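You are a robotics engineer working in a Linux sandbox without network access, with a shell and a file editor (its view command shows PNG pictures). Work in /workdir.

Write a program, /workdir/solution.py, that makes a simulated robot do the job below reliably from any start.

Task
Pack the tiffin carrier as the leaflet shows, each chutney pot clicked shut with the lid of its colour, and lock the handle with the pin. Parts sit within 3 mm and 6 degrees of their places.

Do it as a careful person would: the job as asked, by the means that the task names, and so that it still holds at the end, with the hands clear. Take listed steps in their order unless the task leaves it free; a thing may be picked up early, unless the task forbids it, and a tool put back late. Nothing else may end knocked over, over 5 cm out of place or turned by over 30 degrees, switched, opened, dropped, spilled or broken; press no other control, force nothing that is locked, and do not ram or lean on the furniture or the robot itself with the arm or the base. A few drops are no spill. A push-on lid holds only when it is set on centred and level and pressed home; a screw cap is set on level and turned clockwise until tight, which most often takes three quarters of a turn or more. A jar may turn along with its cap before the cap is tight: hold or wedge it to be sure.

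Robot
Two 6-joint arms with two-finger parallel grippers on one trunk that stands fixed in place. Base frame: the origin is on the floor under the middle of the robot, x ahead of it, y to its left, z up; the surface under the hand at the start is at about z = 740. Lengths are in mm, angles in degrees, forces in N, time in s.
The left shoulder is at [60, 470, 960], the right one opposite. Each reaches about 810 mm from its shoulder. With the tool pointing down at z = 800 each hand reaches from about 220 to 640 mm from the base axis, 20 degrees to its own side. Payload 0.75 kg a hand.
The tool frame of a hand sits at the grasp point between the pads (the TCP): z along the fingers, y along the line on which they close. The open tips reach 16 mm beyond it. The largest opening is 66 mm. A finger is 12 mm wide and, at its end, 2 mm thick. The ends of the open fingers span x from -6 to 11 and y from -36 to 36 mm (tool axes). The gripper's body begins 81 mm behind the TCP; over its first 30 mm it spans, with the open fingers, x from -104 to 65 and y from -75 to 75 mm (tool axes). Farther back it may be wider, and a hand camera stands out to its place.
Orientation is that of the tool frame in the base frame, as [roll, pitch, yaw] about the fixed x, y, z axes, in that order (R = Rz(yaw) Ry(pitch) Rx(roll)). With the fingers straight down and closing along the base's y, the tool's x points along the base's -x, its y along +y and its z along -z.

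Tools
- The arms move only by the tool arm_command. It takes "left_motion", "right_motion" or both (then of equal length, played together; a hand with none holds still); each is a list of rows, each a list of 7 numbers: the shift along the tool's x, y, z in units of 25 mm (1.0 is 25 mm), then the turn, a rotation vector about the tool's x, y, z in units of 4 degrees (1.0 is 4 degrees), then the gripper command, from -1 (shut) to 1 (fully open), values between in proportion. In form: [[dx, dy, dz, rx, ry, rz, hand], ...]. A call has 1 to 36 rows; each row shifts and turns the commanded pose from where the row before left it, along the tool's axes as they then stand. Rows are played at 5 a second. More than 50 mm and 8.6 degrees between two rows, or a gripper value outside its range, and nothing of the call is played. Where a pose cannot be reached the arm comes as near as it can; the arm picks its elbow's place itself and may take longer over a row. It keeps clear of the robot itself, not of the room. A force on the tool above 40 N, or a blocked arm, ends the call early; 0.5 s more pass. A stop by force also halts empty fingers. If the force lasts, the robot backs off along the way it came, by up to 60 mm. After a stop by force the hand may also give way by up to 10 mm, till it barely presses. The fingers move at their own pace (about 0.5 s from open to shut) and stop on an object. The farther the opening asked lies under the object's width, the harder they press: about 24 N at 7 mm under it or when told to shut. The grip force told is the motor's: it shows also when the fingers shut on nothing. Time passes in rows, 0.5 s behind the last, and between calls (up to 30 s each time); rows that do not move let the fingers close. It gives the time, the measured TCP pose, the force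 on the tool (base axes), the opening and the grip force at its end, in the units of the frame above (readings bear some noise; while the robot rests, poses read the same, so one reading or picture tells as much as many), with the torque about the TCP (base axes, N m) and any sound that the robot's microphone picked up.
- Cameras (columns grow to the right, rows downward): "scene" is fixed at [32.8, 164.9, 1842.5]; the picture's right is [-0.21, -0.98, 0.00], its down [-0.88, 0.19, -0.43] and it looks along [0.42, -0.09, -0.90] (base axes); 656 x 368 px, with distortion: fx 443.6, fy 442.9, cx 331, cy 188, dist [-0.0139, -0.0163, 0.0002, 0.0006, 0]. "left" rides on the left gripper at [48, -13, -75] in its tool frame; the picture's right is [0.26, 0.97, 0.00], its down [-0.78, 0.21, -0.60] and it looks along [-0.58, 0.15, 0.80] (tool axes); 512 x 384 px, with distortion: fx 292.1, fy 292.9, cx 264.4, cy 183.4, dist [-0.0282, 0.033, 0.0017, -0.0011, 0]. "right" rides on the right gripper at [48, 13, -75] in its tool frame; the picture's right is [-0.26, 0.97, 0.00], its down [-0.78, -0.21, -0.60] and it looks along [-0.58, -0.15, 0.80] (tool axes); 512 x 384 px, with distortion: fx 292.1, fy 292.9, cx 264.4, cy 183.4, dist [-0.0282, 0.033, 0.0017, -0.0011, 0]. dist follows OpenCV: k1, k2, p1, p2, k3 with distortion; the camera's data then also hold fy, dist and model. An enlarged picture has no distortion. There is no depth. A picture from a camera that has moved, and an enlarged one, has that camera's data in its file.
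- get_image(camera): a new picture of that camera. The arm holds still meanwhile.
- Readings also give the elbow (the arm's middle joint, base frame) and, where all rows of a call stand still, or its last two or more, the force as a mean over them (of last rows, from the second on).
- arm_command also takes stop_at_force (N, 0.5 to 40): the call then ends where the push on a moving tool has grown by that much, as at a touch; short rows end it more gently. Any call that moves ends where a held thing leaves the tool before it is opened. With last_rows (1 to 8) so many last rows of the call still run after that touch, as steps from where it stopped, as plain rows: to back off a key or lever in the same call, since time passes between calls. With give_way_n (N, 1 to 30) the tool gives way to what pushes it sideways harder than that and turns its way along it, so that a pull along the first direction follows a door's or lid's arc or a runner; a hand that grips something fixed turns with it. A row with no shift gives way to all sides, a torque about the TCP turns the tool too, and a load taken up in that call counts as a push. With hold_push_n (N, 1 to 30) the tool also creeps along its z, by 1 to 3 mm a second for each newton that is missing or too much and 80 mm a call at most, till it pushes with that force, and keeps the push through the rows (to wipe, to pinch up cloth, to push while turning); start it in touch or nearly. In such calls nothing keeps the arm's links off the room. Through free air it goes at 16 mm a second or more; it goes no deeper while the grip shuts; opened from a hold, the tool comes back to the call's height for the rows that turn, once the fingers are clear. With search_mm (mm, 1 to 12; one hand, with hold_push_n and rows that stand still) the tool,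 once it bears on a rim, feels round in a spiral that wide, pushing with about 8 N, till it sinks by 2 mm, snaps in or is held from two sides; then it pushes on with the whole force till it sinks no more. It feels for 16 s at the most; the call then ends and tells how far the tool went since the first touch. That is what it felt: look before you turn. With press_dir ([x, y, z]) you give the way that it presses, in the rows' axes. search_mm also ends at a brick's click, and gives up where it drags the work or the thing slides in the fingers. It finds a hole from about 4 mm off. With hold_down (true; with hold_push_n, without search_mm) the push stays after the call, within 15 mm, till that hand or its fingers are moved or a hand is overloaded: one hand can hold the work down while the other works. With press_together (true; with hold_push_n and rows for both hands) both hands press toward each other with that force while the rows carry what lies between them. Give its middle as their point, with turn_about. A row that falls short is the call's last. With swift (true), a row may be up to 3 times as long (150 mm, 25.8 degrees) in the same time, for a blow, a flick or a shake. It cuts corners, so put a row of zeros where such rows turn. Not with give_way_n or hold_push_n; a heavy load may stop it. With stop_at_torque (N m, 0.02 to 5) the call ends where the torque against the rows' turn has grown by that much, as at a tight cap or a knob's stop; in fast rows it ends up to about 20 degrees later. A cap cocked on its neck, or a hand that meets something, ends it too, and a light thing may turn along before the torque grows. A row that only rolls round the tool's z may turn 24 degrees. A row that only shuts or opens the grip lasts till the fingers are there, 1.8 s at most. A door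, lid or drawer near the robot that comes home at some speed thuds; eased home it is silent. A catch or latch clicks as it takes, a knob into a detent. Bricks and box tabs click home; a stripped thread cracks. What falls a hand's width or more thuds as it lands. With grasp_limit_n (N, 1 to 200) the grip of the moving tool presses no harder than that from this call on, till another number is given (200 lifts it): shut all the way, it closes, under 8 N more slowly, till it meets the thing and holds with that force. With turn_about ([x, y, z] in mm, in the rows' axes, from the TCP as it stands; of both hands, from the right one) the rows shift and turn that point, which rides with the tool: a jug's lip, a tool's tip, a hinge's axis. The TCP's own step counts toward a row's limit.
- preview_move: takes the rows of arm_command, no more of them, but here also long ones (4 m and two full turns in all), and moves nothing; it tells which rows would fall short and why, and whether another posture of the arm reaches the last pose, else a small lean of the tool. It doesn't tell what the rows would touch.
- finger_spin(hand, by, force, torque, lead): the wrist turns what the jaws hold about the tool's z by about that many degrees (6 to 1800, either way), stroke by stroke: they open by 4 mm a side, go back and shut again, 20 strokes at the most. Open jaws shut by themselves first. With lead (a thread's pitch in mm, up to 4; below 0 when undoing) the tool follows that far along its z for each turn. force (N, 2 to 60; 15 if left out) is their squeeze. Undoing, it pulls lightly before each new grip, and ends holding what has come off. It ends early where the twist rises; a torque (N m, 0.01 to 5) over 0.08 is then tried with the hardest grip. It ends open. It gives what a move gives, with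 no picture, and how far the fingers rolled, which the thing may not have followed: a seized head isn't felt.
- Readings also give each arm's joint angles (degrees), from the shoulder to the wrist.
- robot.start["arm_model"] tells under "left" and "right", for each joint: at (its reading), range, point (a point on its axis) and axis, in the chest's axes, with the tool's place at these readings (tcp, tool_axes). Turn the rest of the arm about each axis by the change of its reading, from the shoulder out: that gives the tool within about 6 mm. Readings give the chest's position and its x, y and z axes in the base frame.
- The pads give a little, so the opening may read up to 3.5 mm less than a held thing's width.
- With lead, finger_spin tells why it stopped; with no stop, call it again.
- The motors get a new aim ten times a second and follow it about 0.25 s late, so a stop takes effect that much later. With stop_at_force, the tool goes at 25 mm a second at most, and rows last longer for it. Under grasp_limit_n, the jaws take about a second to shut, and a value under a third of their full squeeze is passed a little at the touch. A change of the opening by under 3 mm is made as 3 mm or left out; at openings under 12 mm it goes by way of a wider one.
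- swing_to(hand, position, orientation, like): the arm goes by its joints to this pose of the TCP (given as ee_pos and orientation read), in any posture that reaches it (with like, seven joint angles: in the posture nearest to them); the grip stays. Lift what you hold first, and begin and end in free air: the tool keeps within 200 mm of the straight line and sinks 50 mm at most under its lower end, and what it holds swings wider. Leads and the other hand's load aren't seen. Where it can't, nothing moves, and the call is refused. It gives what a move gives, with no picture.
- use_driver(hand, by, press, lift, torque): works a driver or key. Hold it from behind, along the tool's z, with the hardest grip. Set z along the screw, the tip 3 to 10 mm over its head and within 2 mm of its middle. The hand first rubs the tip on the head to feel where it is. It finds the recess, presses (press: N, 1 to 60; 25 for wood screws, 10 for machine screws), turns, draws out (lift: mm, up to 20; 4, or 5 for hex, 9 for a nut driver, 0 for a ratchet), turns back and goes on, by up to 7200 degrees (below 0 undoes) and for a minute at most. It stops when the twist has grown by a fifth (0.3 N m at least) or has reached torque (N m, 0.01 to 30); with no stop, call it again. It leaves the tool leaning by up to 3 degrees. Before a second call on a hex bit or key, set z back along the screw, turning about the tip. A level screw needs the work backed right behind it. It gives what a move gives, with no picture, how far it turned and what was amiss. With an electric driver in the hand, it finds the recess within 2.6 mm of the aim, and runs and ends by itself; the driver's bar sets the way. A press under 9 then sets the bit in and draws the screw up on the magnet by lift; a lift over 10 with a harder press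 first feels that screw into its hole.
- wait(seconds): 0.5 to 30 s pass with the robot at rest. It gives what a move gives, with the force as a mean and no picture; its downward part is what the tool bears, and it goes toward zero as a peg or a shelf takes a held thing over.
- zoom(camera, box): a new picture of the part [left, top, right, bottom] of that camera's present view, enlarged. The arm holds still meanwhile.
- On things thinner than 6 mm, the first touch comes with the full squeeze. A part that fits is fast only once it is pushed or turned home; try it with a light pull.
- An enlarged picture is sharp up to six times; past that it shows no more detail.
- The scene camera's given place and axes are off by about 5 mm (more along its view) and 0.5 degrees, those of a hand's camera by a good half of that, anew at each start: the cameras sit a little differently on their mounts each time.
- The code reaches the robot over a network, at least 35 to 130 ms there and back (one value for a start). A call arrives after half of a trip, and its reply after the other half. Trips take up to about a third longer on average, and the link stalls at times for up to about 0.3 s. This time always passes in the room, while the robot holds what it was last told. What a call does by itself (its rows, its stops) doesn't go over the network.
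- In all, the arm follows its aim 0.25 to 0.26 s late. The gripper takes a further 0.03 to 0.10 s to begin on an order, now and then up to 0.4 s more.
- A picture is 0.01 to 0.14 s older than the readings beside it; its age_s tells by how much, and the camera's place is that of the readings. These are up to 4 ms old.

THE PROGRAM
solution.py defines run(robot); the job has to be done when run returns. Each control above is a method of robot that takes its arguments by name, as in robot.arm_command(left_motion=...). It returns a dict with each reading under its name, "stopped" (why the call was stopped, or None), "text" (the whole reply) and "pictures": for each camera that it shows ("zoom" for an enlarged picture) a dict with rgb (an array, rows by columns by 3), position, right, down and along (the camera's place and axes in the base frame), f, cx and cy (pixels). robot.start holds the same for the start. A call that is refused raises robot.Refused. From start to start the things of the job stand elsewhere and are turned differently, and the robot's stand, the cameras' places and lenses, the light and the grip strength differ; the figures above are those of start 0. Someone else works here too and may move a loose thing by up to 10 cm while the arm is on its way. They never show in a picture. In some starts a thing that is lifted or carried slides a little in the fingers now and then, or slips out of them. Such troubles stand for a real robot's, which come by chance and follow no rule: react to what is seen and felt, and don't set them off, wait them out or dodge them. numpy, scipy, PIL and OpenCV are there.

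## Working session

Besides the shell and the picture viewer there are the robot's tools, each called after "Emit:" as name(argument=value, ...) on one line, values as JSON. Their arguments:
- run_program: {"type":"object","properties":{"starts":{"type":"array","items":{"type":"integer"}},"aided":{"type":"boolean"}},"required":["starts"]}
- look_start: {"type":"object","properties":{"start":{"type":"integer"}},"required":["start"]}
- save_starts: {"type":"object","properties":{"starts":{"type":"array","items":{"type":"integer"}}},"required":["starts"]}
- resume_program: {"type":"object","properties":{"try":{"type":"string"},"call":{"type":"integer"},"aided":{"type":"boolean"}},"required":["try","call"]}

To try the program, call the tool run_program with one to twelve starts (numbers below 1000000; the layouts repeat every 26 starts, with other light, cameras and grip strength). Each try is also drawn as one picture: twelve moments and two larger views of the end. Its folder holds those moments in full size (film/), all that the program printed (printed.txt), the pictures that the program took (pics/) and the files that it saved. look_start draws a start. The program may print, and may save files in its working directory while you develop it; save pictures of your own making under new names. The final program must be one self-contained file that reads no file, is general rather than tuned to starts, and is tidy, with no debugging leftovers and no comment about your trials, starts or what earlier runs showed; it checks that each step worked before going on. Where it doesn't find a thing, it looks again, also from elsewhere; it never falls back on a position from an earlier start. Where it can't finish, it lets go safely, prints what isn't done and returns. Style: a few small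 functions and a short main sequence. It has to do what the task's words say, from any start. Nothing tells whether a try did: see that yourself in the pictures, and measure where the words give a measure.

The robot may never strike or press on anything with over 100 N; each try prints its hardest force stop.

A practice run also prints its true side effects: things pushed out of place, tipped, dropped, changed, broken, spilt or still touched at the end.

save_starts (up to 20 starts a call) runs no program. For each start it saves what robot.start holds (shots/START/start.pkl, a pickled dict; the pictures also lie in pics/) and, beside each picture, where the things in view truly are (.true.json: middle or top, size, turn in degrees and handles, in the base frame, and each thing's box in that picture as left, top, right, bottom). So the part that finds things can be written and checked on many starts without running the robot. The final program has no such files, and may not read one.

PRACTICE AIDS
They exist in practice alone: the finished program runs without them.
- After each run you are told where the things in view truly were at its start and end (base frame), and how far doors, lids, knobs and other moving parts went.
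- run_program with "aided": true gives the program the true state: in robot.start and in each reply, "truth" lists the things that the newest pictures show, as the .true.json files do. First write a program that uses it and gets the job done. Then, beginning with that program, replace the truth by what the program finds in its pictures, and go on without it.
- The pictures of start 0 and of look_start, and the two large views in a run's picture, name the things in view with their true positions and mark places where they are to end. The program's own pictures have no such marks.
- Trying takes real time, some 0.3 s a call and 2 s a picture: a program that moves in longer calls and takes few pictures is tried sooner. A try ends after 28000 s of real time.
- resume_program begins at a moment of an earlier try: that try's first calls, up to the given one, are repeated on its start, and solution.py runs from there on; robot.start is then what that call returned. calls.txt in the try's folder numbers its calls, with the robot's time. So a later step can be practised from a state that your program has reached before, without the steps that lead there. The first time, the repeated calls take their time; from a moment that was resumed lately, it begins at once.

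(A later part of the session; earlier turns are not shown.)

```bash
cd /workdir; cat src/d_shapes.py src/e_fit.py src/f_world.py
```

```text
# ---------------------------------------------------------------- the parts' shapes

def disc(radius, z, n=72, x=0.0):
    a = np.arange(n) * 2 * np.pi / n
    return np.column_stack([x + radius * np.cos(a), radius * np.sin(a), np.full(n, float(z))])


def can(radius, z0, z1, n=48):
    return np.vstack([disc(radius, z0, n), disc(radius, z1, n)])


def rod(radius, x0, x1, z=0.0, n=32):
    return can(radius, x0, x1, n)[:, [2, 0, 1]] + Z * z


def box(xs, ys, zs):
    return np.array(list(itertools.product(xs, ys, zs)), float)


def ball(radius, n=400):
    z, a = np.linspace(-1, 1, n), np.arange(n) * np.pi * (3 - 5 ** 0.5)
    return radius * np.column_stack([np.sqrt(1 - z * z) * np.cos(a), np.sqrt(1 - z * z) * np.sin(a), z])


def span(low, high, step=4.0):
    return np.linspace(low, high, int((high - low) / step) + 2)


def beads(radius, *points):
    """Spheres as rows of x, y, z and radius; bodies to keep clear of are made of them."""
    points = np.vstack(points)
    return np.column_stack([points, np.full(len(points), float(radius))])


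def carry_beads(T, body):
    return np.column_stack([carry(T, body[:, :3]), body[:, 3]])


def likeness(colours, cue):
    """From 0 to 1: how much these colours look like a part with this cue, and not like the table."""
    logs = np.log(colours + 4)
    a, b = logs[..., 0] - logs[..., 1], logs[..., 1] - logs[..., 2]
    ramp = lambda v, low, high: np.clip((v - low) / (high - low), 0, 1)
    if cue == "green":
        return ramp(-a, 0.05, 0.3) * ramp(b, -0.02, 0.1)
    if cue == "red":
        return ramp(1.3 * a - b, 0.15, 0.55)
    if cue == "food":
        return ramp(b - 1.3 * a, 0.08, 0.3) * ramp(a, -0.15, -0.05)
    if cue == "warm":
        return ramp(a + b, 0.35, 0.85)
    if cue == "black":
        return ramp(-logs[..., 0], -5.0, -4.3) * ramp(-a - b, -0.6, -0.3)
    if cue == "vivid":
        return ramp(abs(1.3 * a - b), 0.18, 0.32)
    if cue == "paper":
        return ramp(logs[..., 1], 4.6, 4.9) * ramp(-a - b, -0.6, -0.3)
    return ramp(-a - b, -0.6, -0.15)


PLAIN = {"steel": "any", "food": "warm"}


class Shape:
    """A rigid part as convex pieces, each with the colour cue of its outline ("any": just an edge).

    The first piece's cue and its middle height serve to find the part. body is what a hand must keep clear
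    of, rest the height of its origin above the table, period the turn after which it looks the same (0: it
    is round), freedom the sigma of its pose as it lies about, and slack how far its outline may stray.
    """

    def __init__(self, name, pieces, body=(), rest=0.0, period=0, freedom=(8, 8, 5, 0, 0, 0), slack=0.15, rough=None):
        self.name, self.pieces, self.rest, self.period, self.rough = name, pieces, rest, period, rough or self
        self.body, self.freedom, self.slack = np.vstack([np.zeros((0, 4)), *body]), np.array(freedom, float), slack
        self.corners = np.vstack([points for points, _ in pieces])
        self.middle = (self.corners.min(0) + self.corners.max(0)) / 2
        self.hull = np.vstack([self.corners, self.corners[self.corners[:, 2] < 100] * [1, 1, 0]])
        self.size = float(np.linalg.norm(self.corners - self.middle, axis=1).max())
        self.small, self.cue = self.size < 45, pieces[0][1]

    def mapped(self, M, **traits):
        """The shape as it is after this turn or squash."""
        return Shape(self.name, [(carry(M, points), cue) for points, cue in self.pieces], slack=self.slack, **traits)

    def plain(self):
        """The shape as it is seen against steel: food shows by any warm hue, and steel by its edges alone."""
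        pieces = [(points, PLAIN.get(cue, cue)) for points, cue in self.pieces]
        plain = Shape(self.name, pieces, (), self.rest, self.period, self.freedom, self.slack)
        return plain if self.cue in PLAIN else self


RIM, RIM_HEIGHT, TIN_FLOOR, SEAT, PITCH = 61.5, 48.4, 4.0, 6.0, 42.0
LANE, WELL, QUARTER, CAP_HEIGHT, HANDLE_HEIGHT = 31.5, 38.1, 25.0, 20.0, 151.0
POST, POST_TOP, HOLE_HEIGHT = 67.5, 174.3, 159.5
TURNING = (8, 8, 3, 0, 0, 6)

TIN = Shape("tin", [(disc(RIM, RIM_HEIGHT, 96), "steel")]
            + [(box([62 * sx, 75 * sx], [8.5 * sy, 11 * sy], [44]), "steel") for sx in (1, -1) for sy in (1, -1)],
            [beads(1, *(disc(RIM - 1, z, 96) for z in span(12, 47, 8))), beads(3, box([-72, -66, 66, 72], [-9, 9], [37]))],
            period=180, freedom=TURNING)
RIM_TOP = [(disc(60.85, RIM_HEIGHT, 128), 1.7)] + [
    (box(span(64 * sx, 73 * sx, 2 * sx), [9.75 * sy], [41.1]), 2.4) for sx in (1, -1) for sy in (1, -1)]
ANY_TIN = Shape("tin", RIM_TOP, period=180, freedom=TURNING, rough=TIN)
INSIDES = [
    Shape("ribbed tin", [(box(span(-46, 46, 3), [y], [17.3]), 2.4) for y in (-15.5, 15.5)],
          [beads(1, box(span(-48, 48), [-15.5, 15.5], [16.3]))]),
    Shape("three-well tin", [(disc(18.1, 12.6, 36, x), 1.8) for x in (-WELL, 0, WELL)],
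          [beads(1, *(disc(18, 11.6, 24, x) for x in (-WELL, 0, WELL)))]),
    Shape("quartered tin", [(box(span(-55, 55, 3), [0], [26.5]), 2.4), (box([0], span(-55, 55, 3), [26.5]), 2.4)],
          [beads(1, box(span(-58, 58), [0], [18, 25.5]), box([0], span(-58, 58), [18, 25.5]))])]
TINS = [Shape(inside.name, RIM_TOP + inside.pieces, [TIN.body, inside.body], period=180, freedom=TURNING, rough=TIN)
        for inside in INSIDES]

BASE = Shape("base", [(disc(72, 6, 96), "steel")])
BASE_ASLANT = Shape("base", [(disc(72, 8.8, 96), "steel")])
POSTS = Shape("uprights", [(np.vstack([box([s * (POST - 1.25), s * (POST + 1.25)], [-7, 7], [130, 166.3]),
                                       box([s * (POST - 1), s * (POST + 1)], [-2.4, 2.4], [POST_TOP])]), "any") for s in (1, -1)])
HOLES = Shape("holes", POSTS.pieces + [(rod(4.3, s * POST - 1.25, s * POST - 1.2, HOLE_HEIGHT), "any") for s in (1, -1)])
CARRIER = Shape("carrier", BASE.pieces + POSTS.pieces,
                [beads(5, disc(67, 6, 64)), beads(1.3, box([-POST, POST], [-5.7, 0, 5.7], span(10, POST_TOP - 1)))],
                period=180, freedom=TURNING)
LID = Shape("tiffin lid", [(disc(62, 9, 96), "steel"), (can(17.6, 9.8, 19), "black")],
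            [beads(3, *(disc(r, 6, 64) for r in (25, 42, 59)), disc(14.5, 16, 16))], freedom=(8, 8, 3, 0, 0, 0))
KNOB = Shape("knob", LID.pieces[1:])
HANDLE = Shape("handle", [(box([-78, 78], [-14, 14], [0, 2.5]), "steel"),
                          (np.vstack([rod(9, -33.5, 33.5, 44), rod(7.5, -35, 35, 44)]), "black")],
               [beads(2, box(span(-76, 76), [-12, 0, 12], [1])), beads(3, box([-46, 46], [-8, 8], span(4, 44))),
                beads(9, box(span(-36, 36), [0], [44]))], period=180, freedom=TURNING)
CLOSED = Shape("closed carrier", [(disc(62, -10, 96), "steel")] + HANDLE.plain().pieces, period=180, freedom=TURNING)
PIN = Shape("pin", [(rod(3, -78, 77), "steel"), (np.vstack([rod(9, -100.5, -81.5), rod(7.5, -102, -80)]), "black")],
            [beads(3, box(span(-78, 77), [0], [0])), beads(9, box(span(-95, -87), [0], [0]))],
            rest=9, period=360, freedom=TURNING)
TIP = Shape("tip", [(np.vstack([rod(3, 62, 77), rod(1.6, 79, 80)]), "steel")], slack=0.05)
ON_STAND = {HANDLE: 20.0, PIN: 24.2}
FALLEN = {HANDLE: [shift(Z * z) for z in (0, 10, 20)] + [shift(Z * z) @ turn(X * 90) for z in (13, 23, 33)],
          PIN: [shift(Z * z) for z in (6, 15, 24)]}
STAND = beads(2, box(span(-90, 90, 6), span(-22, 22, 6), [6]), box([-66, -60, -54, 54, 60, 66], span(-22, 22), [20]))

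ROLL = Shape("cheela roll", [(rod(12.8, -34.5, 34.5), "food")],
             [beads(13, box(span(-22, 22), [0], [0])), beads(4, rod(9, -31, 31, n=10))],
             rest=12.6, period=180, freedom=(8, 8, 5, 0, 6, 8), slack=0.4)
LADDOO = Shape("laddoo", [(ball(17.0), "food")], [beads(17, np.zeros(3))], rest=16.3, slack=0.4)
POTS = {colour: Shape(colour + " pot", [(can(radius, 0.5, 26.7), colour)], [beads(3, can(13, 3, 24, 20), can(13, 10, 17, 20))])
        for colour, radius in (("green", 15.6), ("red", 16.0))}
CAPS = {colour: Shape(colour + " lid", [(can(18.4, 0, 9.5), colour)], [beads(5, disc(13.4, 5, 16), disc(4, 5, 4))])
        for colour in ("green", "red")}

# ---------------------------------------------------------------- finding and fitting

def outline(view, points, T):
    """Points along a convex piece's outline in a view, with their pixels and outward normals."""
    uv = view.project(carry(T, points))
    k = cv2.convexHull(uv.astype(np.float32), returnPoints=False)[:, 0]
    k = np.r_[k, k[0]]
    sides = np.diff(uv[k], axis=0)
    run = np.r_[0, np.cumsum(np.linalg.norm(sides, axis=1))]
    n = int(np.clip(run[-1] / 4, 12, 100))
    at = (np.arange(n) + 0.5) * run[-1] / n
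    P = np.column_stack([np.interp(at, run, points[k, axis]) for axis in range(3)])
    along = unit(sides[np.minimum(np.searchsorted(run, at, "right"), len(sides)) - 1])
    return P, view.project(carry(T, P)), np.column_stack([along[:, 1], -along[:, 0]])


def edge_profiles(view, points, cue, T, s, wide):
    """Across a convex piece's outline, at these offsets: how strong an edge is, and how like the piece's own."""
    P, uv, normal = outline(view, points, T)
    at = lambda d: view.sample(uv[:, None] + normal[:, None] * (s + d)[:, None])
    (within, clear_within), (beyond, clear_beyond) = at(-wide), at(wide)
    if cue == "any":
        likely = np.linalg.norm(np.log(within + 20) - np.log(beyond + 20), axis=2) / 0.3
    else:
        likely = (likeness(within, cue) - likeness(beyond, cue)) / 0.7
    return P, uv, normal, np.linalg.norm(at(0.5)[0] - at(-0.5)[0], axis=2), likely * clear_within * clear_beyond


def ridge_profiles(view, points, width, T, s):
    """The same across a bright level strip of this width, such as the top of a steel rim."""
    ahead = unit(np.gradient(points, axis=0))
    uv, on, beside = (view.project(carry(T, points + d)) for d in (0, ahead, np.cross(Z, ahead) * width / 2))
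    normal = unit(on - uv)[:, ::-1] * [1, -1]
    half = np.maximum(abs(np.sum((beside - uv) * normal, 1, keepdims=True)), 1.0)
    samples = [view.sample(uv[:, None] + normal[:, None] * (s + side * (half + d))[..., None]) for d in (-0.8, 0.8) for side in (1, -1)]
    white = np.log([np.minimum(colours[..., 1], colours[..., 2]) + 20 for colours, _ in samples])
    strength = np.sqrt(np.maximum(white[:2] - white[2:], 0).prod(0))
    return points, uv, normal, strength, strength / 0.1 * samples[2][1] * samples[3][1]


def edge_marks(view, shape, T, reach, plain=True):
    """For each outline point in sight: the point, the edge's pixel, the normal, the edge's offset in mm
    and whether there is a likely edge within reach at all. Pieces without a colour cue count if plain."""
    mm = view.pixel(carry(T, shape.middle))
    far = max(reach / mm, 1.5)
    step = max(0.5, far / 24)
    s = np.arange(-round(far / step), round(far / step) + 1) * step
    marks = [np.zeros((0, 9))]
    for points, cue in [piece for piece in shape.pieces if plain or piece[1] != "any"]:
        if isinstance(cue, str):
            P, uv, normal, strength, likely = edge_profiles(view, points, cue, T, s, 1.5 if cue == "any" else max(2, 0.5 / mm))
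        else:
            P, uv, normal, strength, likely = ridge_profiles(view, points, cue, T, s)
        likely = np.clip(likely, 0, 1)
        k = np.argmax((np.sqrt(strength) * likely * np.exp(-(s / far) ** 2))[:, 1:-1], 1) + 1
        rows = np.arange(len(k))
        low, peak, high = (strength[rows, k + d] for d in (-1, 0, 1))
        offset = s[k] + step * np.clip((low - high) / np.minimum(2 * (low - 2 * peak + high), -1e-3), -1, 1)
        found = likely[rows, k] > 0.3
        marks.append(np.column_stack([P, uv + normal * offset[:, None], normal, offset * mm, found])[view.sample(uv)[1]])
    return np.vstack(marks)


def mark_misses(view, T, marks):
    """By how many pixels the outline at pose T misses these edge marks."""
    return np.sum((view.project(carry(T, marks[:, :3])) - marks[:, 3:5]) * marks[:, 5:7], axis=1)


def nudge(T, x, about):
    return about @ shift(x[:3]) @ turn(x[3:]) @ inv(about) @ T


def views_of(views, shape, T, most=8):
    """Those views that show this place best."""
    point = carry(T, shape.middle)
    seen = [view for view in views if view.sample(view.project(point[None]))[1][0]]
    return sorted(seen, key=lambda view: view.pixel(point) / unit(view.eye - point)[2] ** 2)[:most]


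def support(views, shape, T):
    """The share of the outline in sight that has an edge right on it; 0 if too little is in sight."""
    hits = []
    for view in views:
        near = 2 * shape.slack + max(0.25, 0.7 * view.pixel(carry(T, shape.middle)))
        marks = edge_marks(view, shape, T, min(2.0, 2 * near), shape.cue == "any")
        hits += list(marks[:, 8] * (abs(marks[:, 7]) < near))
    return np.mean(hits) if len(hits) >= 15 else 0.0


def fit(views, shape, T, sigma=None, about=None, reach=8.0):
    """The pose near T at which the shape's outline lies on the pictures' edges, and its support.

    sigma tells how free the pose is along and about the axes of the frame about (by default the part's own).
    """
    sigma = shape.freedom if sigma is None else np.array(sigma, float)
    about = T if about is None else about
    x = np.zeros(6)
    for reach in np.geomspace(reach, 1.0, 6) if views else ():
        now = nudge(T, x, about)
        seen = [(view, view.pixel(carry(now, shape.middle)), edge_marks(view, shape, now, reach, reach <= 2.2)) for view in views]
        seen = [(view, mm, marks[marks[:, 8] > 0]) for view, mm, marks in seen]

        def misses(x):
            moved = nudge(T, x, about)
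            return np.concatenate([mark_misses(view, moved, marks) * mm / np.hypot(shape.slack, 0.4 * mm)
                                   for view, mm, marks in seen])

        x = solve(misses, x, sigma, [1.5 * reach] * 2, trust=0.3 * reach)
    return nudge(T, x, about), support(views, shape, nudge(T, x, about))


def plan_view(views, cue, xs, ys, z, steep=8, doubt=1e-3):
    """The mean likeness of each point of a level grid over the views, the steep ones counting most."""
    grid = np.dstack([*np.meshgrid(xs, ys, indexing="ij"), np.full((len(xs), len(ys)), z)]).astype(np.float32)
    total, weight = np.zeros((2,) + grid.shape[:2], np.float32)
    for view in views:
        colours, clear = view.sample(view.project(grid))
        w = clear * unit(view.eye - grid)[..., 2] ** steep
        total += w * likeness(colours, cue)
        weight += w
    return total / np.maximum(weight, doubt)


def stencil(shape, yaw, step):
    """A filter that answers to the shape's outline from above: plus just inside it, minus just outside."""
    cue, half = shape.cue, int((np.linalg.norm(shape.corners[:, :2], axis=1).max() + 8) / step)
    cover = np.zeros((16 * half + 8,) * 2, np.uint8)
    for points, _ in shape.pieces:
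        if abs(points[:, 2].mean() - shape.pieces[0][0][:, 2].mean()) < 15:
            flat = carry(turn(Z * yaw), points)[:, 1::-1] * 8 / step + 8 * half + 4
            cv2.fillConvexPoly(cover, cv2.convexHull(flat.astype(np.int32)), 255)
    cover = cv2.resize(cover.astype(np.float32), (2 * half + 1,) * 2, interpolation=cv2.INTER_AREA)
    kernel = cv2.GaussianBlur(cover, (0, 0), 1.0 / step) - cv2.GaussianBlur(cover, (0, 0), 4.0 / step)
    return 2 * kernel / abs(kernel).sum()


def find(views, shape, low, high, count, z=None):
    """Up to count fitted poses of the shape between these corners of the table, each with its support."""
    step, z, fine, shape = 2.0, TABLE + ON_STAND.get(shape, shape.rest) if z is None else z, shape, shape.rough
    xs, ys = (np.arange(a - shape.size, b + shape.size, step) for a, b in zip(low, high))
    image = plan_view(views, shape.cue, xs, ys, z + shape.pieces[0][0][:, 2].mean())
    best, yaws = np.zeros((2,) + image.shape, np.float32)
    for yaw in np.arange(0, max(shape.period, 1), 150 / shape.size):
        answer = cv2.filter2D(image, -1, stencil(shape, yaw, step), borderType=cv2.BORDER_REPLICATE)
        yaws[answer > best], best = yaw, np.maximum(best, answer)
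    found = []
    for _ in range(count):
        i, j = np.unravel_index(best.argmax(), best.shape)
        T = upright([xs[i], ys[j], z], yaws[i, j])
        for model in dict.fromkeys([shape, fine]):
            T, share = fit(views_of(views, shape, T), model, T, reach=6.0)
        found.append((T, share))
        cv2.circle(best, (int(j), int(i)), int(0.8 * shape.size / step), 0.0, -1)
    return sorted(found, key=lambda pair: -pair[1])


# ---------------------------------------------------------------- the table and what is on it

SURVEY = [(-50, 25, 50, -10, 110, -100), (-10, 15, 95, -60, 90, -60), (-65, 10, 80, 10, 90, -50), (-65, 5, 90, 15, 85, -15),
          (-65, 10, 90, 50, 80, 50), (-65, 5, 105, 65, 45, 100), (-65, -5, 100, 35, 45, 115), (-55, 35, 55, 40, 95, 140),
          (-55, 35, 45, 50, 90, 135), (15, 25, 65, 15, 105, 130), (25, 0, 100, -5, 65, 100), (45, -20, 115, -15, 105, 65),
          (45, -10, 125, -55, 85, -20), (25, -10, 120, -60, 65, -30), (40, -5, 115, -60, 75, -80), (25, 25, 70, -55, 70, -110)]
PARK = (20, -35, 120, 0, 90, 0)
AREA = (220, -480), (800, 720)
LEAFLET_SLOPE = 1.75
PLATFORM = beads(10, box(span(130, 208, 13), span(-640, 640, 13), [826]))
KIT = [CARRIER, *TINS, LID, HANDLE, PIN, *[LADDOO] * 4, *[ROLL] * 3, *[POTS["green"]] * 2, POTS["red"], *[CAPS["green"]] * 2, CAPS["red"]]


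class Thing:
    """A part of the kit. Its pose is None while it is not found."""

    def __init__(self, shape):
        self.shape, self.name, self.pose, self.home = shape, shape.name, None, None
        self.packed, self.troubles, self.corrections = shape is CARRIER, 0, 0

    def body(self):
        return carry_beads(self.pose, self.shape.body)


class World:
    """Both arms, the parts of the kit, and everything else as spheres to keep clear of."""

    def __init__(self, robot):
        self.arms = self.packer, self.helper = Arm(robot, "left"), Arm(robot, "right")
        self.things = [Thing(shape) for shape in KIT]
        self.carrier, self.clutter, self.ground = self.things[0], PLATFORM, np.zeros((0, 3))
        self.swerves, self.lookalikes = itertools.cycle([0, 0, 5, 5, -5, -5]), {}

    def other(self, arm):
        return self.helper if arm is self.packer else self.packer

    def of(self, shape):
        return [thing for thing in self.things if thing.shape is shape]

    def obstacles(self, *but):
        return np.vstack([self.clutter] + [thing.body() for thing in self.things if thing not in but and thing.pose is not None])

    def taken(self):
        return [carry(thing.pose, thing.shape.middle) for thing in self.things if thing.pose is not None]

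    def stack(self):
        """The carrier and all that lies in it."""
        held = [arm.load for arm in self.arms]
        return [thing for thing in self.things if thing.pose is not None and thing not in held and inside(self, thing.pose)]

    def top(self):
        """The uppermost of the carrier, the tins in it, their lid and, once it is in place, the handle."""
        return [thing for thing in self.stack() if thing in self.things[:5] or (thing.shape is HANDLE and thing.packed)][-1]

    def move_stack(self, thing, pose):
        """Moves the carrier and all that lies in it, so that this one of them is at this pose."""
        change = pose @ inv(thing.pose)
        for other in self.stack():
            other.pose = change @ other.pose


def inside(world, pose, radius=70):
    return np.linalg.norm((pose - world.carrier.pose)[:2, 3]) < radius


def convincing(shape, share):
    return share > (0.55 if shape.cue in ("green", "red", "food", "warm") else 0.4)


def candidates(views, shape, count, taken, area=AREA, z=None):
    """Up to count convincing poses of the shape that are not where another thing is."""
    poses = []
    for T, share in find(views, shape, *area, 2 * count + 4, z):
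        middle, knobs = carry(T, shape.middle), [piece for piece in shape.pieces if piece[1] == "black"]
        if knobs and support(views_of(views, shape, T), Shape("knob", knobs, slack=0.4), T) < 0.25:
            continue
        if convincing(shape, share) and all(np.linalg.norm((middle - other)[:2]) > 22 for other in taken):
            poses.append(T)
            taken = taken + [middle]
    return poses[:count]


def turn_to_posts(views, T):
    """The pose of a carrier whose base is at T, turned so that its uprights match the pictures."""
    views = views_of(views, POSTS, T, 6)
    T = max((upright(T[:3, 3], yaw) for yaw in np.arange(0, 180, 1.0)), key=lambda T: support(views, POSTS, T))
    return fit(views, CARRIER, T, reach=2.0)[0]


def identify(world, views):
    """Gives every thing without a pose one from these views, if it can be found."""
    if world.carrier.pose is None:
        for T in candidates(views, BASE, 1, world.taken()):
            world.carrier.pose = turn_to_posts(views, T)
    tins = [(thing, inside) for thing, inside in zip(world.things[1:], INSIDES) if thing.pose is None]
    poses = candidates(views, ANY_TIN, len(tins), world.taken()) if tins else []
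    fits = [[fit(views_of(views, TIN, T), thing.shape, T, reach=4.0)[0] for T in poses] for thing, _ in tins]
    match = [support(views_of(views, TIN, T), inside, T) for (_, inside), row in zip(tins, fits) for T in row]
    for i, j in zip(*linear_sum_assignment(-np.reshape(match, (len(tins), len(poses))))):
        tins[i][0].pose = fits[i][j]
    for shape in dict.fromkeys(KIT[4:]):
        missing = [thing for thing in world.of(shape) if thing.pose is None]
        taken = world.taken() + world.lookalikes.get(shape.cue, [])
        for thing, T in zip(missing, candidates(views, shape, len(missing), taken) if missing else []):
            thing.pose = T


def find_fallen(views, shape):
    """The pose of the handle or the pin, which may have dropped off its stand or toppled, or None."""
    options = []
    for lie in FALLEN[shape]:
        lying = shape.mapped(lie, period=360, freedom=(8, 8, 6, 8, 5, 8))
        options += [T @ lie for T in candidates(views, lying, 3, [])]
    merits = [min(support(views_of(views, shape, T), Shape("piece", [piece], slack=0.3), T) for piece in shape.pieces) for T in options]
    return options[np.argmax(merits)] if max(merits, default=0) > 0.5 else None


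def refine(world, views, pairs):
    """Fits the calibration and all poses together to the features and the outlines, with the table level."""
    things = [thing for thing in world.things if thing.pose is not None]
    flat = [thing.shape in (CARRIER, LID, *TINS) for thing in things]
    sigma = np.array([thing.shape.freedom for thing in things])
    sigma[flat, 2] = 0.4
    for _ in range(2):
        seen = [[(view, marks[marks[:, 8] > 0]) for view in views_of(views, thing.shape, thing.pose, 12)
                 for marks in [edge_marks(view, thing.shape, thing.pose, 2.0)]] for thing in things]
        for thing in itertools.compress(things, flat):
            thing.pose[2, 3] = TABLE
        poses = lambda x: [nudge(thing.pose, d, thing.pose) for thing, d in zip(things, x.reshape(-1, 6))]

        def misses(x):
            return np.concatenate([epipolar_misses(views, pairs)] + [
                mark_misses(view, T, marks) * 0.25 / (thing.shape.slack + 0.2)
                for thing, T, sights in zip(things, poses(x), seen) for view, marks in sights])

        for thing, T in zip(things, poses(calibrate(world.arms, views, misses, [2.0, 0.7, 0.5], sigma.ravel()))):
            thing.pose = T


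def map_clutter(world, views):
    """Maps the bare table and what is not of the kit: how high it is, and where it has the colour of a part."""
    xs, ys = (np.arange(a - 80, b + 80, 6.0) for a, b in zip(*AREA))
    for view, thing in itertools.product(views, world.things):
        if thing.pose is not None:
            view.cover(carry(thing.pose, thing.shape.hull), 3.0)
    covered = plan_view(views, "steel", xs, ys, TABLE + 4) > 0.7
    paper = ndimage.binary_closing(covered & (plan_view(views, "paper", xs, ys, TABLE, 3) > 0.25), np.ones((5, 3)))
    paper = ndimage.binary_opening(paper & (xs > world.carrier.pose[0, 3])[:, None], np.ones((15, 5)))
    depth = np.cumsum(np.cumsum(paper, 0) > 0, 0) * 6.0
    heights = np.maximum(covered * 8.0, np.where(depth < 190, np.minimum(depth * LEAFLET_SLOPE, 280), 0))
    for z in range(50, 120, 10):
        tall = ndimage.binary_opening(plan_view(views, "vivid", xs, ys, TABLE + z, 1, 2.0) > 0.6, np.ones((3, 3)))
        heights[tall & (heights < z)] = z
    zs = np.arange(4, 280, 8.0)
    full = heights[..., None] > zs
    skin = full & ~ndimage.binary_erosion(full, border_value=1)
    skin[..., 0] &= ~ndimage.binary_erosion(full[..., 0], iterations=2, border_value=1)
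    stands = [carry_beads(upright([*thing.pose[:2, 3], TABLE], yaw_of(thing.pose)), STAND)
              for thing in world.of(HANDLE) + world.of(PIN) if thing.pose is not None]
    world.clutter = np.vstack([beads(4, box(xs, ys, TABLE + zs)[skin.ravel()]), *stands, PLATFORM])
    world.clutter[world.clutter[:, 2] > TABLE + 25, 3] = 9
    table = ndimage.binary_erosion(np.mean(plan_view(views, "warm", xs, ys, TABLE) > 0.3, axis=1) > 0.15, iterations=2)
    bare = (heights == 0) & table[:, None] & (ys > AREA[0][1]) & (ys < AREA[1][1])
    world.ground = box(xs, ys, [TABLE])[ndimage.binary_erosion(bare, iterations=4).ravel()]
    for cue in {"green", "red", "food"} - {thing.shape.cue for thing in world.things if thing.pose is None}:
        blots = ndimage.binary_opening(plan_view(views, cue, xs, ys, TABLE + 10) > 0.5, np.ones((2, 2)))
        points = box(xs, ys, [TABLE + 10])[blots.ravel()]
        world.lookalikes[cue] = list(points[cKDTree(world.taken()).query(points)[0] > 50])
```

```bash
cd /workdir; cat src/g_plan.py
```

```text
# ---------------------------------------------------------------- planning grips and ways

class Solid:
    """A convex body, held as planes that bound it."""

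    def __init__(self, corners):
        self.corners, self.middle, self.half = corners, (corners.min(0) + corners.max(0)) / 2, np.ptp(corners, axis=0) / 2
        self.normals = np.vstack([np.unique(ConvexHull(corners).equations[:, :3].round(3), axis=0), ball(1, 70)])
        self.offsets = (corners @ self.normals.T).max(0)

    def gap(self, points, radii, enough):
        """The least gap to these spheres (their middles as three rows), or enough if it is more."""
        off = abs(points - self.middle[:, None]) - self.half[:, None]
        near = np.maximum(np.maximum(off[0], off[1]), off[2]) < enough + radii
        return ((self.normals @ points[:, near] - self.offsets[:, None]).max(0) - radii[near]).min(initial=enough)


FINGER = Solid(np.vstack([box(xs, ys, [z]) for z, xs, ys in [
    (16, (-4, 8), (0, 2)), (-29.5, (-22, 23), (2.5, 21)), (-47, (-27.5, 27.5), (3.5, 26)), (-74, (-19, 19), (4, 26))]]))
BODY = [Solid(corners) for corners in (
    box([-20, 20], [-75, 75], [-98, -74]), box([-31, 31], [-50, 50], [-99, -95]), box([-38, 16], [-17, 17], [-131, -98]),
    np.vstack([box([x], [-21, 21], [z]) for x, z in [(-104, -96), (-114, -118), (-73, -136), (-38, -134), (-38, -115)]]),
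    np.vstack([disc(27, -131, 12), can(42, -240, -185, 12)]))]
CAMERA = {side: Solid(np.vstack([ball(13, 30) + [53, -13 * side, -82], [[20, -5 * side, -98]]])) for side in (1, -1)}
DOWN = turn(Y * 180)


def room(arm, T, opening, obstacles, enough=12.0, load=None):
    """The least gap between the hand at T, with its load, and the obstacles or the table.

    The fingers may come closer than the rest, so their gaps count for more.
    """
    points, radii = T[:3, :3].T @ (obstacles[:, :3] - T[:3, 3]).T, obstacles[:, 3]
    folded = np.array([points[0], abs(points[1]) - opening / 2, points[2]])
    tips = carry(T, box([-4, 8], [-opening / 2 - 2, opening / 2 + 2], [16]))[:, 2].min() - TABLE
    gap = min(enough, 3 * tips, 2 + 1.5 * FINGER.gap(folded, radii, (enough - 2) / 1.5))
    for solid in BODY + [CAMERA[arm.side]] + ([load] if load else []):
        if gap > -3:
            gap = solid.gap(points, radii, min(gap, (solid.corners @ T[2, :3]).min() + T[2, 3] - TABLE))
    return gap


def around(obstacles, point, radius):
    """Those obstacles that a hand working at this point may meet."""
    offsets = obstacles[:, :3] - point
    return obstacles[np.hypot(offsets[:, 0], offsets[:, 1]) < np.minimum(radius, 90 + 3 * (offsets[:, 2] + 10))]


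class Grip:
    """A way to hold a part: the tool's pose in the part's frame, the width between the pads, the squeeze,
    the height from which the part is let go, and a cost for being awkward."""

    def __init__(self, contact, pad, lean, width, force, tilt=0.0, drop=0.0, cost=0.0, aside=0.0):
        self.pose = contact @ turn(X * tilt) @ turn(Y * -lean) @ DOWN @ shift([-2 - aside, 0, -pad])
        self.width, self.force, self.drop = width, force, drop
        self.cost = cost + 0.1 * ((lean + 5) / 25) ** 2 + 0.05 * (tilt / 25) ** 2 + 0.03 * drop


@functools.cache
def grips_of(shape, use="pack"):
    """The ways to hold a part: to pack it, to shift it on the table, or to slide it in the carrier."""
    leans = range(-45, 56, 5) if use == "shift" else range(-30, 46, 5)
    if shape in TINS:
        return [Grip(turn(Z * side) @ shift([0, RIM - 1, RIM_HEIGHT - 19]) @ turn(Z * flip), 16, lean, 2, 200,
                     cost=abs(lean) / 100 + abs(side) / 300)
                for side in (-16, 0, 16) for flip in (0, 180) for lean in range(-30, 31, 5)]
    if shape is ROLL and use == "shift":
        return [Grip(shift(X * along), max(12, 8 + abs(tilt) / 5), lean, 25, 3, tilt, 1, abs(along) / 150)
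                for along in (-20, -10, 0, 10, 20) for lean in leans[1::2] for tilt in range(-24, 25, 8)]
    if shape is LADDOO and use == "shift":
        return [Grip(np.eye(4), 12, lean, 33, 4.5, tilt, 1) for lean in leans for tilt in range(-20, 21, 10)]
    if shape is LADDOO and use == "slide":
        return [Grip(np.eye(4), 16.5, lean, 33, 4.5, tilt) for lean in leans for tilt in (-8, 0, 8)]
    if shape is ROLL:
        return [Grip(shift(X * along), 13.5, lean, 25, 3, tilt, 5 + abs(tilt) / 4 + more, abs(along) / 150)
                for along in range(-20, 21, 8) for lean in range(-24, 41, 8) for tilt in range(-24, 25, 6) for more in (0, 3, 6, 9)]
    if shape is LADDOO:
        return [Grip(np.eye(4), 13, lean, 33, 4.5, tilt, drop) for lean in leans for tilt in (-8, 0, 8) for drop in (1, 3, 5, 8)]
    if shape in POTS.values():
        return [Grip(shift(Z * z), 16, lean, 32, 10, cost=abs(z - 16) / 60) for lean in leans for z in (16, 20)]
    if shape in CAPS.values():
        return [Grip(shift(Z * (2.8 + abs(lean) / 25)), 16, lean, 36.5, 10, aside=np.clip(lean / 6, -3, 3)) for lean in leans]
    if shape is LID:
        return [Grip(shift(Z * (12 + abs(lean) / 15)), 16, lean, 35, 200) for lean in leans]
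    if shape is HANDLE and use == "shift":
        return [Grip(shift(Z * 44), 12, lean, 18, 200, tilt, 1) for lean in (-15, 0, 15) for tilt in range(-90, 91, 5)]
    if shape is HANDLE:
        return [Grip(shift(Z * 44), 10, lean, 18, 200, tilt) for lean in leans for tilt in range(-20, 21, 10)]
    return [Grip(shift(X * -91), 10, lean, 18, 200, cost=abs(lean - 15) / 40) for lean in range(-15, 56, 5)]


def alike(shape, pose):
    """The poses in which the part looks the same as in this one."""
    if shape is PIN:
        return [frame(pose[:3, 3], Z - pose[2, 0] * pose[:3, 0], pose[:3, 0]) @ turn(X * roll) for roll in sorted(range(-80, 81, 5), key=abs)]
    return [pose @ turn(Z * yaw) for yaw in range(0, 360, shape.period or 10)]


def ways_out(world, shape, pose):
    """Lists of shifts that lead a part from this pose out into free air."""
    if not inside(world, pose):
        return [[Z * z for z in (0, 15, 40)]]
    if shape is PIN:
        return [[-pose[:3, 0] * x for x in (0, 25, 80, 170)]]
    top = world.carrier.pose[2, 3] + POST_TOP + 12 + shape.rest * shape.small - pose[2, 3]
    if not shape.small:
        return [[Z * z for z in (0, 15, (top + 15) / 2, top)]]
    across = world.carrier.pose[:3, 1] * -np.sign(world.carrier.pose[0, 1])
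    return [[Z * z for z in (0, 15, 45)] + [Z * (45 + k * max(top - 45, 30)) + across * k * out for k in (0.3, 0.6, 1)]
            for out in (0, 60)]


def way_in(world, pose, grip, way_out):
    """The shifts by which the open hand comes to a part: along its fingers, or as the part leaves the carrier."""
    return way_out if inside(world, pose) else [-(pose @ grip.pose)[:3, 2] * z for z in (0, 20, 40, 60)]


def strain(q):
    """A cost for joints near their limits."""
    return (0.2 * np.exp((q[1] - 68) / 2) + 0.1 * np.exp((30 - q[2]) / 10) + 0.03 * (q[3] / 60) ** 2
            + 0.2 * np.exp((15 - q[4]) / 3) + 0.03 * (q[5] / 150) ** 2)


def rate(world, arm, thing, grip, pose, obstacles, picking, worst=2.5, spare=4.0):
    """The least risk of using this grip at one of the poses that are like this one, that pose, and the way out."""
    best = worst, None, None
    for P in alike(thing.shape, pose):
        T = shift(Z * (0 if picking else grip.drop)) @ P @ grip.pose
        q = arm.joints(T, spare)
        if q is None:
            continue
        base = strain(q)
        gap, checks = grip.width + (9 if picking and not inside(world, P) else 4), []
        if picking and not inside(world, P):
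            own = np.vstack([obstacles, carry_beads(P, thing.shape.body - [0, 0, 0, 4])])
            checks = list(zip(way_in(world, P, grip, None), [gap, gap, gap, WIDEST], [own] * 4))
        for way in ways_out(world, thing.shape, P):
            risk = base
            for offset, opening, near in checks + [(offset, gap, obstacles) for offset in way]:
                there = arm.joints(shift(offset) @ T, spare - 2)
                if there is None or abs(there - q).max() > 60:
                    break
                risk = max(risk, base + np.exp(-room(arm, shift(offset) @ T, opening, near) / 3) + 0.2 * np.exp((26 - there[2]) / 5))
                if risk >= best[0]:
                    break
            else:
                best = risk, P, way
    return best


class Plan:
    """The least risky of these grips for taking a thing at one pose and setting it down at another."""

    def __init__(self, world, arm, thing, source, target, grips=None, worst=4.0):
        near_source, near_target = (around(world.obstacles(thing), P[:3, 3], 250) for P in (source, target))
        self.arm, self.risk, self.grip = arm, worst, None
        for grip in sorted(grips or grips_of(thing.shape), key=lambda grip: grip.cost):
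            if grip.cost > self.risk - 0.05 or all(arm.joints(P @ grip.pose, 4.0) is None for P in alike(thing.shape, source)):
                continue
            risk, end, _ = rate(world, arm, thing, grip, target, near_target, False, min(2.5, self.risk - grip.cost))
            if end is not None:
                more, start, way = rate(world, arm, thing, grip, source, near_source, True, min(2.5, self.risk - grip.cost - risk))
                if start is not None:
                    self.risk, self.grip, self.source, self.way, self.target = grip.cost + risk + more, grip, start, way, target


def best_plan(world, thing, target, use="pack"):
    """The plan of the packing arm, or for the pin that of the arm which does it better."""
    arms = world.arms if thing.shape is PIN else [world.packer]
    return min((Plan(world, arm, thing, thing.pose, target, grips_of(thing.shape, use)) for arm in arms), key=lambda plan: plan.risk)


def good_grips(world, arm, thing, target):
    """Grips of all slants that serve well for setting a thing down at this pose, and the risk of the best."""
    near, least, rated = around(world.obstacles(thing), target[:3, 3], 250), 2.5, {}
    for grip in sorted(grips_of(thing.shape), key=lambda grip: grip.cost):
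        slant = tuple(np.round(4 * grip.pose[:2, 2]))
        worst = min(least + 0.6, rated.get(slant, [3.0])[0]) - grip.cost
        risk, end, _ = rate(world, arm, thing, grip, target, near, False, worst) if worst > 0.03 else (0, None, None)
        if end is not None:
            rated[slant], least = (risk + grip.cost, grip), min(least, risk + grip.cost)
    return [grip for risk, grip in rated.values() if risk < least + 0.6], least


def free_points(world, thing, arm):
    """Points of bare table with room for a thing, those first that lie best for this arm and the packing one."""
    gaps = cKDTree(world.obstacles(thing)[:, :2]).query(world.ground[:, :2])[0]
    far = np.max([np.linalg.norm((world.ground - one.shoulder)[:, :2], axis=1) for one in (arm, world.packer)], axis=0)
    merit = np.minimum(gaps, max(55, thing.shape.size + 15)) - 0.25 * np.maximum(far, 480) - 1e3 * (gaps < 28)
    while np.isfinite(merit).any():
        yield (point := world.ground[merit.argmax()])
        merit[np.linalg.norm(world.ground - point, axis=1) < 25] = -np.inf


def free_spots(world, thing, arm, count):
    """Poses for a thing, clear of other things, at so many free points. A toppled handle is stood up nearly and let rock."""
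    others, spots, shape = world.obstacles(thing), [], thing.shape
    tree, toppled = cKDTree(others[:, :2]), shape is HANDLE and thing.pose[2, 2] < 0.5
    for point in itertools.islice(free_points(world, thing, arm), count):
        for yaw in range(0, 360, 30) if toppled else range(0, max(shape.period, 1), 15):
            pose = upright(point + Z * (shape.rest + 4.5 * toppled), yaw) @ turn(X * 18 * toppled)
            body = carry_beads(pose, shape.body)
            if (tree.query(body[:, :2])[0] - body[:, 3]).min() > 10:
                spots.append(pose)
    return spots


def plan_for(world, thing, target):
    """The next move that brings a thing toward its target: straight there, or to a spot where it can be taken better."""
    packer, loose = world.packer, grips_of(thing.shape, "shift")
    grips, least = good_grips(world, packer, thing, target)
    best = best_plan(world, thing, target)
    if best.grip and (best.risk < least + 0.5 or not thing.shape.small):
        return best
    bound = best.risk - 0.4
    for arm in world.arms if grips else ():
        if not Plan(world, arm, thing, thing.pose, thing.pose, loose).grip:
            continue
        spots = free_spots(world, thing, arm, 8)
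        onward = [Plan(world, packer, thing, pose, target, grips).risk for pose in spots]
        if min(onward, default=0) > bound and arm is not packer:
            onward = [2.0 + Plan(world, packer, thing, pose, pose, loose[::3]).risk / 4 for pose in spots]
        for risk, pose in sorted(zip(onward, spots), key=lambda pair: pair[0])[:12 if thing.shape.small else None]:
            plan = Plan(world, arm, thing, thing.pose, pose, loose, min(4.0, 2 * (bound - risk)))
            if plan.grip:
                best, bound = plan, risk + plan.risk / 2 - 0.05
    return best


def nearer(world, arm):
    """A shift, of well under 5 cm, by which the tin in this hand can draw a far carrier better into reach."""
    others, middle, tool = world.obstacles(world.carrier, arm.load), world.carrier.pose[:3, 3], arm.tool()
    shifts = sorted(box(span(-42, 42, 6), span(-42, 42, 6), [0]), key=lambda d: (
        max(np.linalg.norm((middle + d - arm.shoulder)[:2]), 590) + 0.3 * np.linalg.norm(d)))
    free = lambda d: ((np.linalg.norm((others[:, :3] - middle - d)[:, :2], axis=1) - others[:, 3]).min() > 82
                      and room(arm, shift(d) @ tool, 12, others) > 8)
    return next(d for d in shifts if np.linalg.norm(d) < 10 or (np.linalg.norm(d) < 42 and free(d)))


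def burden(arm):
    """What the hand holds, as a solid in the tool's frame."""
    return Solid(carry(arm.hold, arm.load.shape.hull)) if arm.load else None


def vantage(world, arm, point, distance, slant=Z, ray=None):
    """Joint readings, near the present ones, from which the camera sees this point from about that side, or None.

    The point then lies just past the fingertips, or else on this ray from the camera, in the tool's axes;
    with a ray, only the steepness of the slant counts.
    """
    line, care = (arm.lens()[:3, :3] @ unit([0, -0.22, 1]), 1) if ray is None else (ray, 3 * Z)
    now, options = arm.tool(arm.wish), []
    for yaw, *lean in itertools.product(range(-180, 180, 30), range(-60, 61, 15), range(-60, 61, 15)):
        R = turn([*lean, 0]) @ turn(Z * (yaw + yaw_of(now))) @ turn(X * 180)
        T = shift(point - carry(R, arm.lens()[:3, 3] + distance * line)) @ R
        q = arm.joints(T, 3.0)
        if q is not None and T[0, 3] > 180:
            options.append((100 * np.linalg.norm(care * (carry(R, line) + unit(slant))) + 0.1 * np.linalg.norm(q - arm.wish), q))
    obstacles, load = world.obstacles(arm.load), burden(arm)
    for _, q in sorted(options, key=lambda pair: pair[0])[:60]:
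        if room(arm, arm.tool(q), WIDEST, obstacles, 24.0, load) > 22:
            return q
    return None if distance > 400 else vantage(world, arm, point, distance + 30, slant, ray)


def raised(arm, q, z):
    """The joint readings with the tool lifted to this height, and drawn in as far as that needs."""
    T = arm.tool(q)
    inward = unit((arm.shoulder - T[:3, 3]) * [1, 1, 0])
    lifted = (arm.joints(shift(Z * max(z - T[2, 3], 0) + inward * d) @ T) for d in range(0, 240, 20))
    return next((p for p in lifted if p is not None and abs(p - q).max() < 90), q)


def levelled(arm, q):
    """Joint readings near q at which the load is upright."""
    T = arm.tool(q)
    p = arm.joints(spun(T, np.degrees(np.cross((T @ arm.hold)[:3, 2], Z))))
    return q if p is None or abs(p - q).max() > 30 else p


def route(world, arm, goal):
    """Takes the hand to these joint readings by the lowest way that has room."""
    obstacles, load, best = world.obstacles(arm.load), burden(arm), (-np.inf, None)
    gap = lambda T: room(arm, T, arm.opening, around(obstacles, T[:3, 3] - Z * 70, 300), 30.0, load)
    ends = [(T[:3, 3], gap(T)) for T in (arm.tool(arm.wish), arm.tool(goal))]
    for z in (0, 840, 890, 940, 990, 1040, 1090):
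        stops = [arm.wish, raised(arm, arm.wish, z), raised(arm, goal, z), goal]
        path = [q for a, b in zip(stops, stops[1:]) for q in np.linspace(a, b, int(abs(a - b).max() / 2.5) + 2)[1:]]
        if arm.load and arm.load.shape in POTS.values():
            path = [levelled(arm, q) for q in path[:-1]] + [goal]
        poses = [arm.tool(q) for q in path]
        spare = min(gap(T) - min(28, *(g + 0.15 * np.linalg.norm(T[:3, 3] - p) for p, g in ends)) for T in poses)
        best = max(best, (spare, path), key=lambda pair: pair[0])
        if spare > -3:
            break
    arm.travel(*best[1])
```

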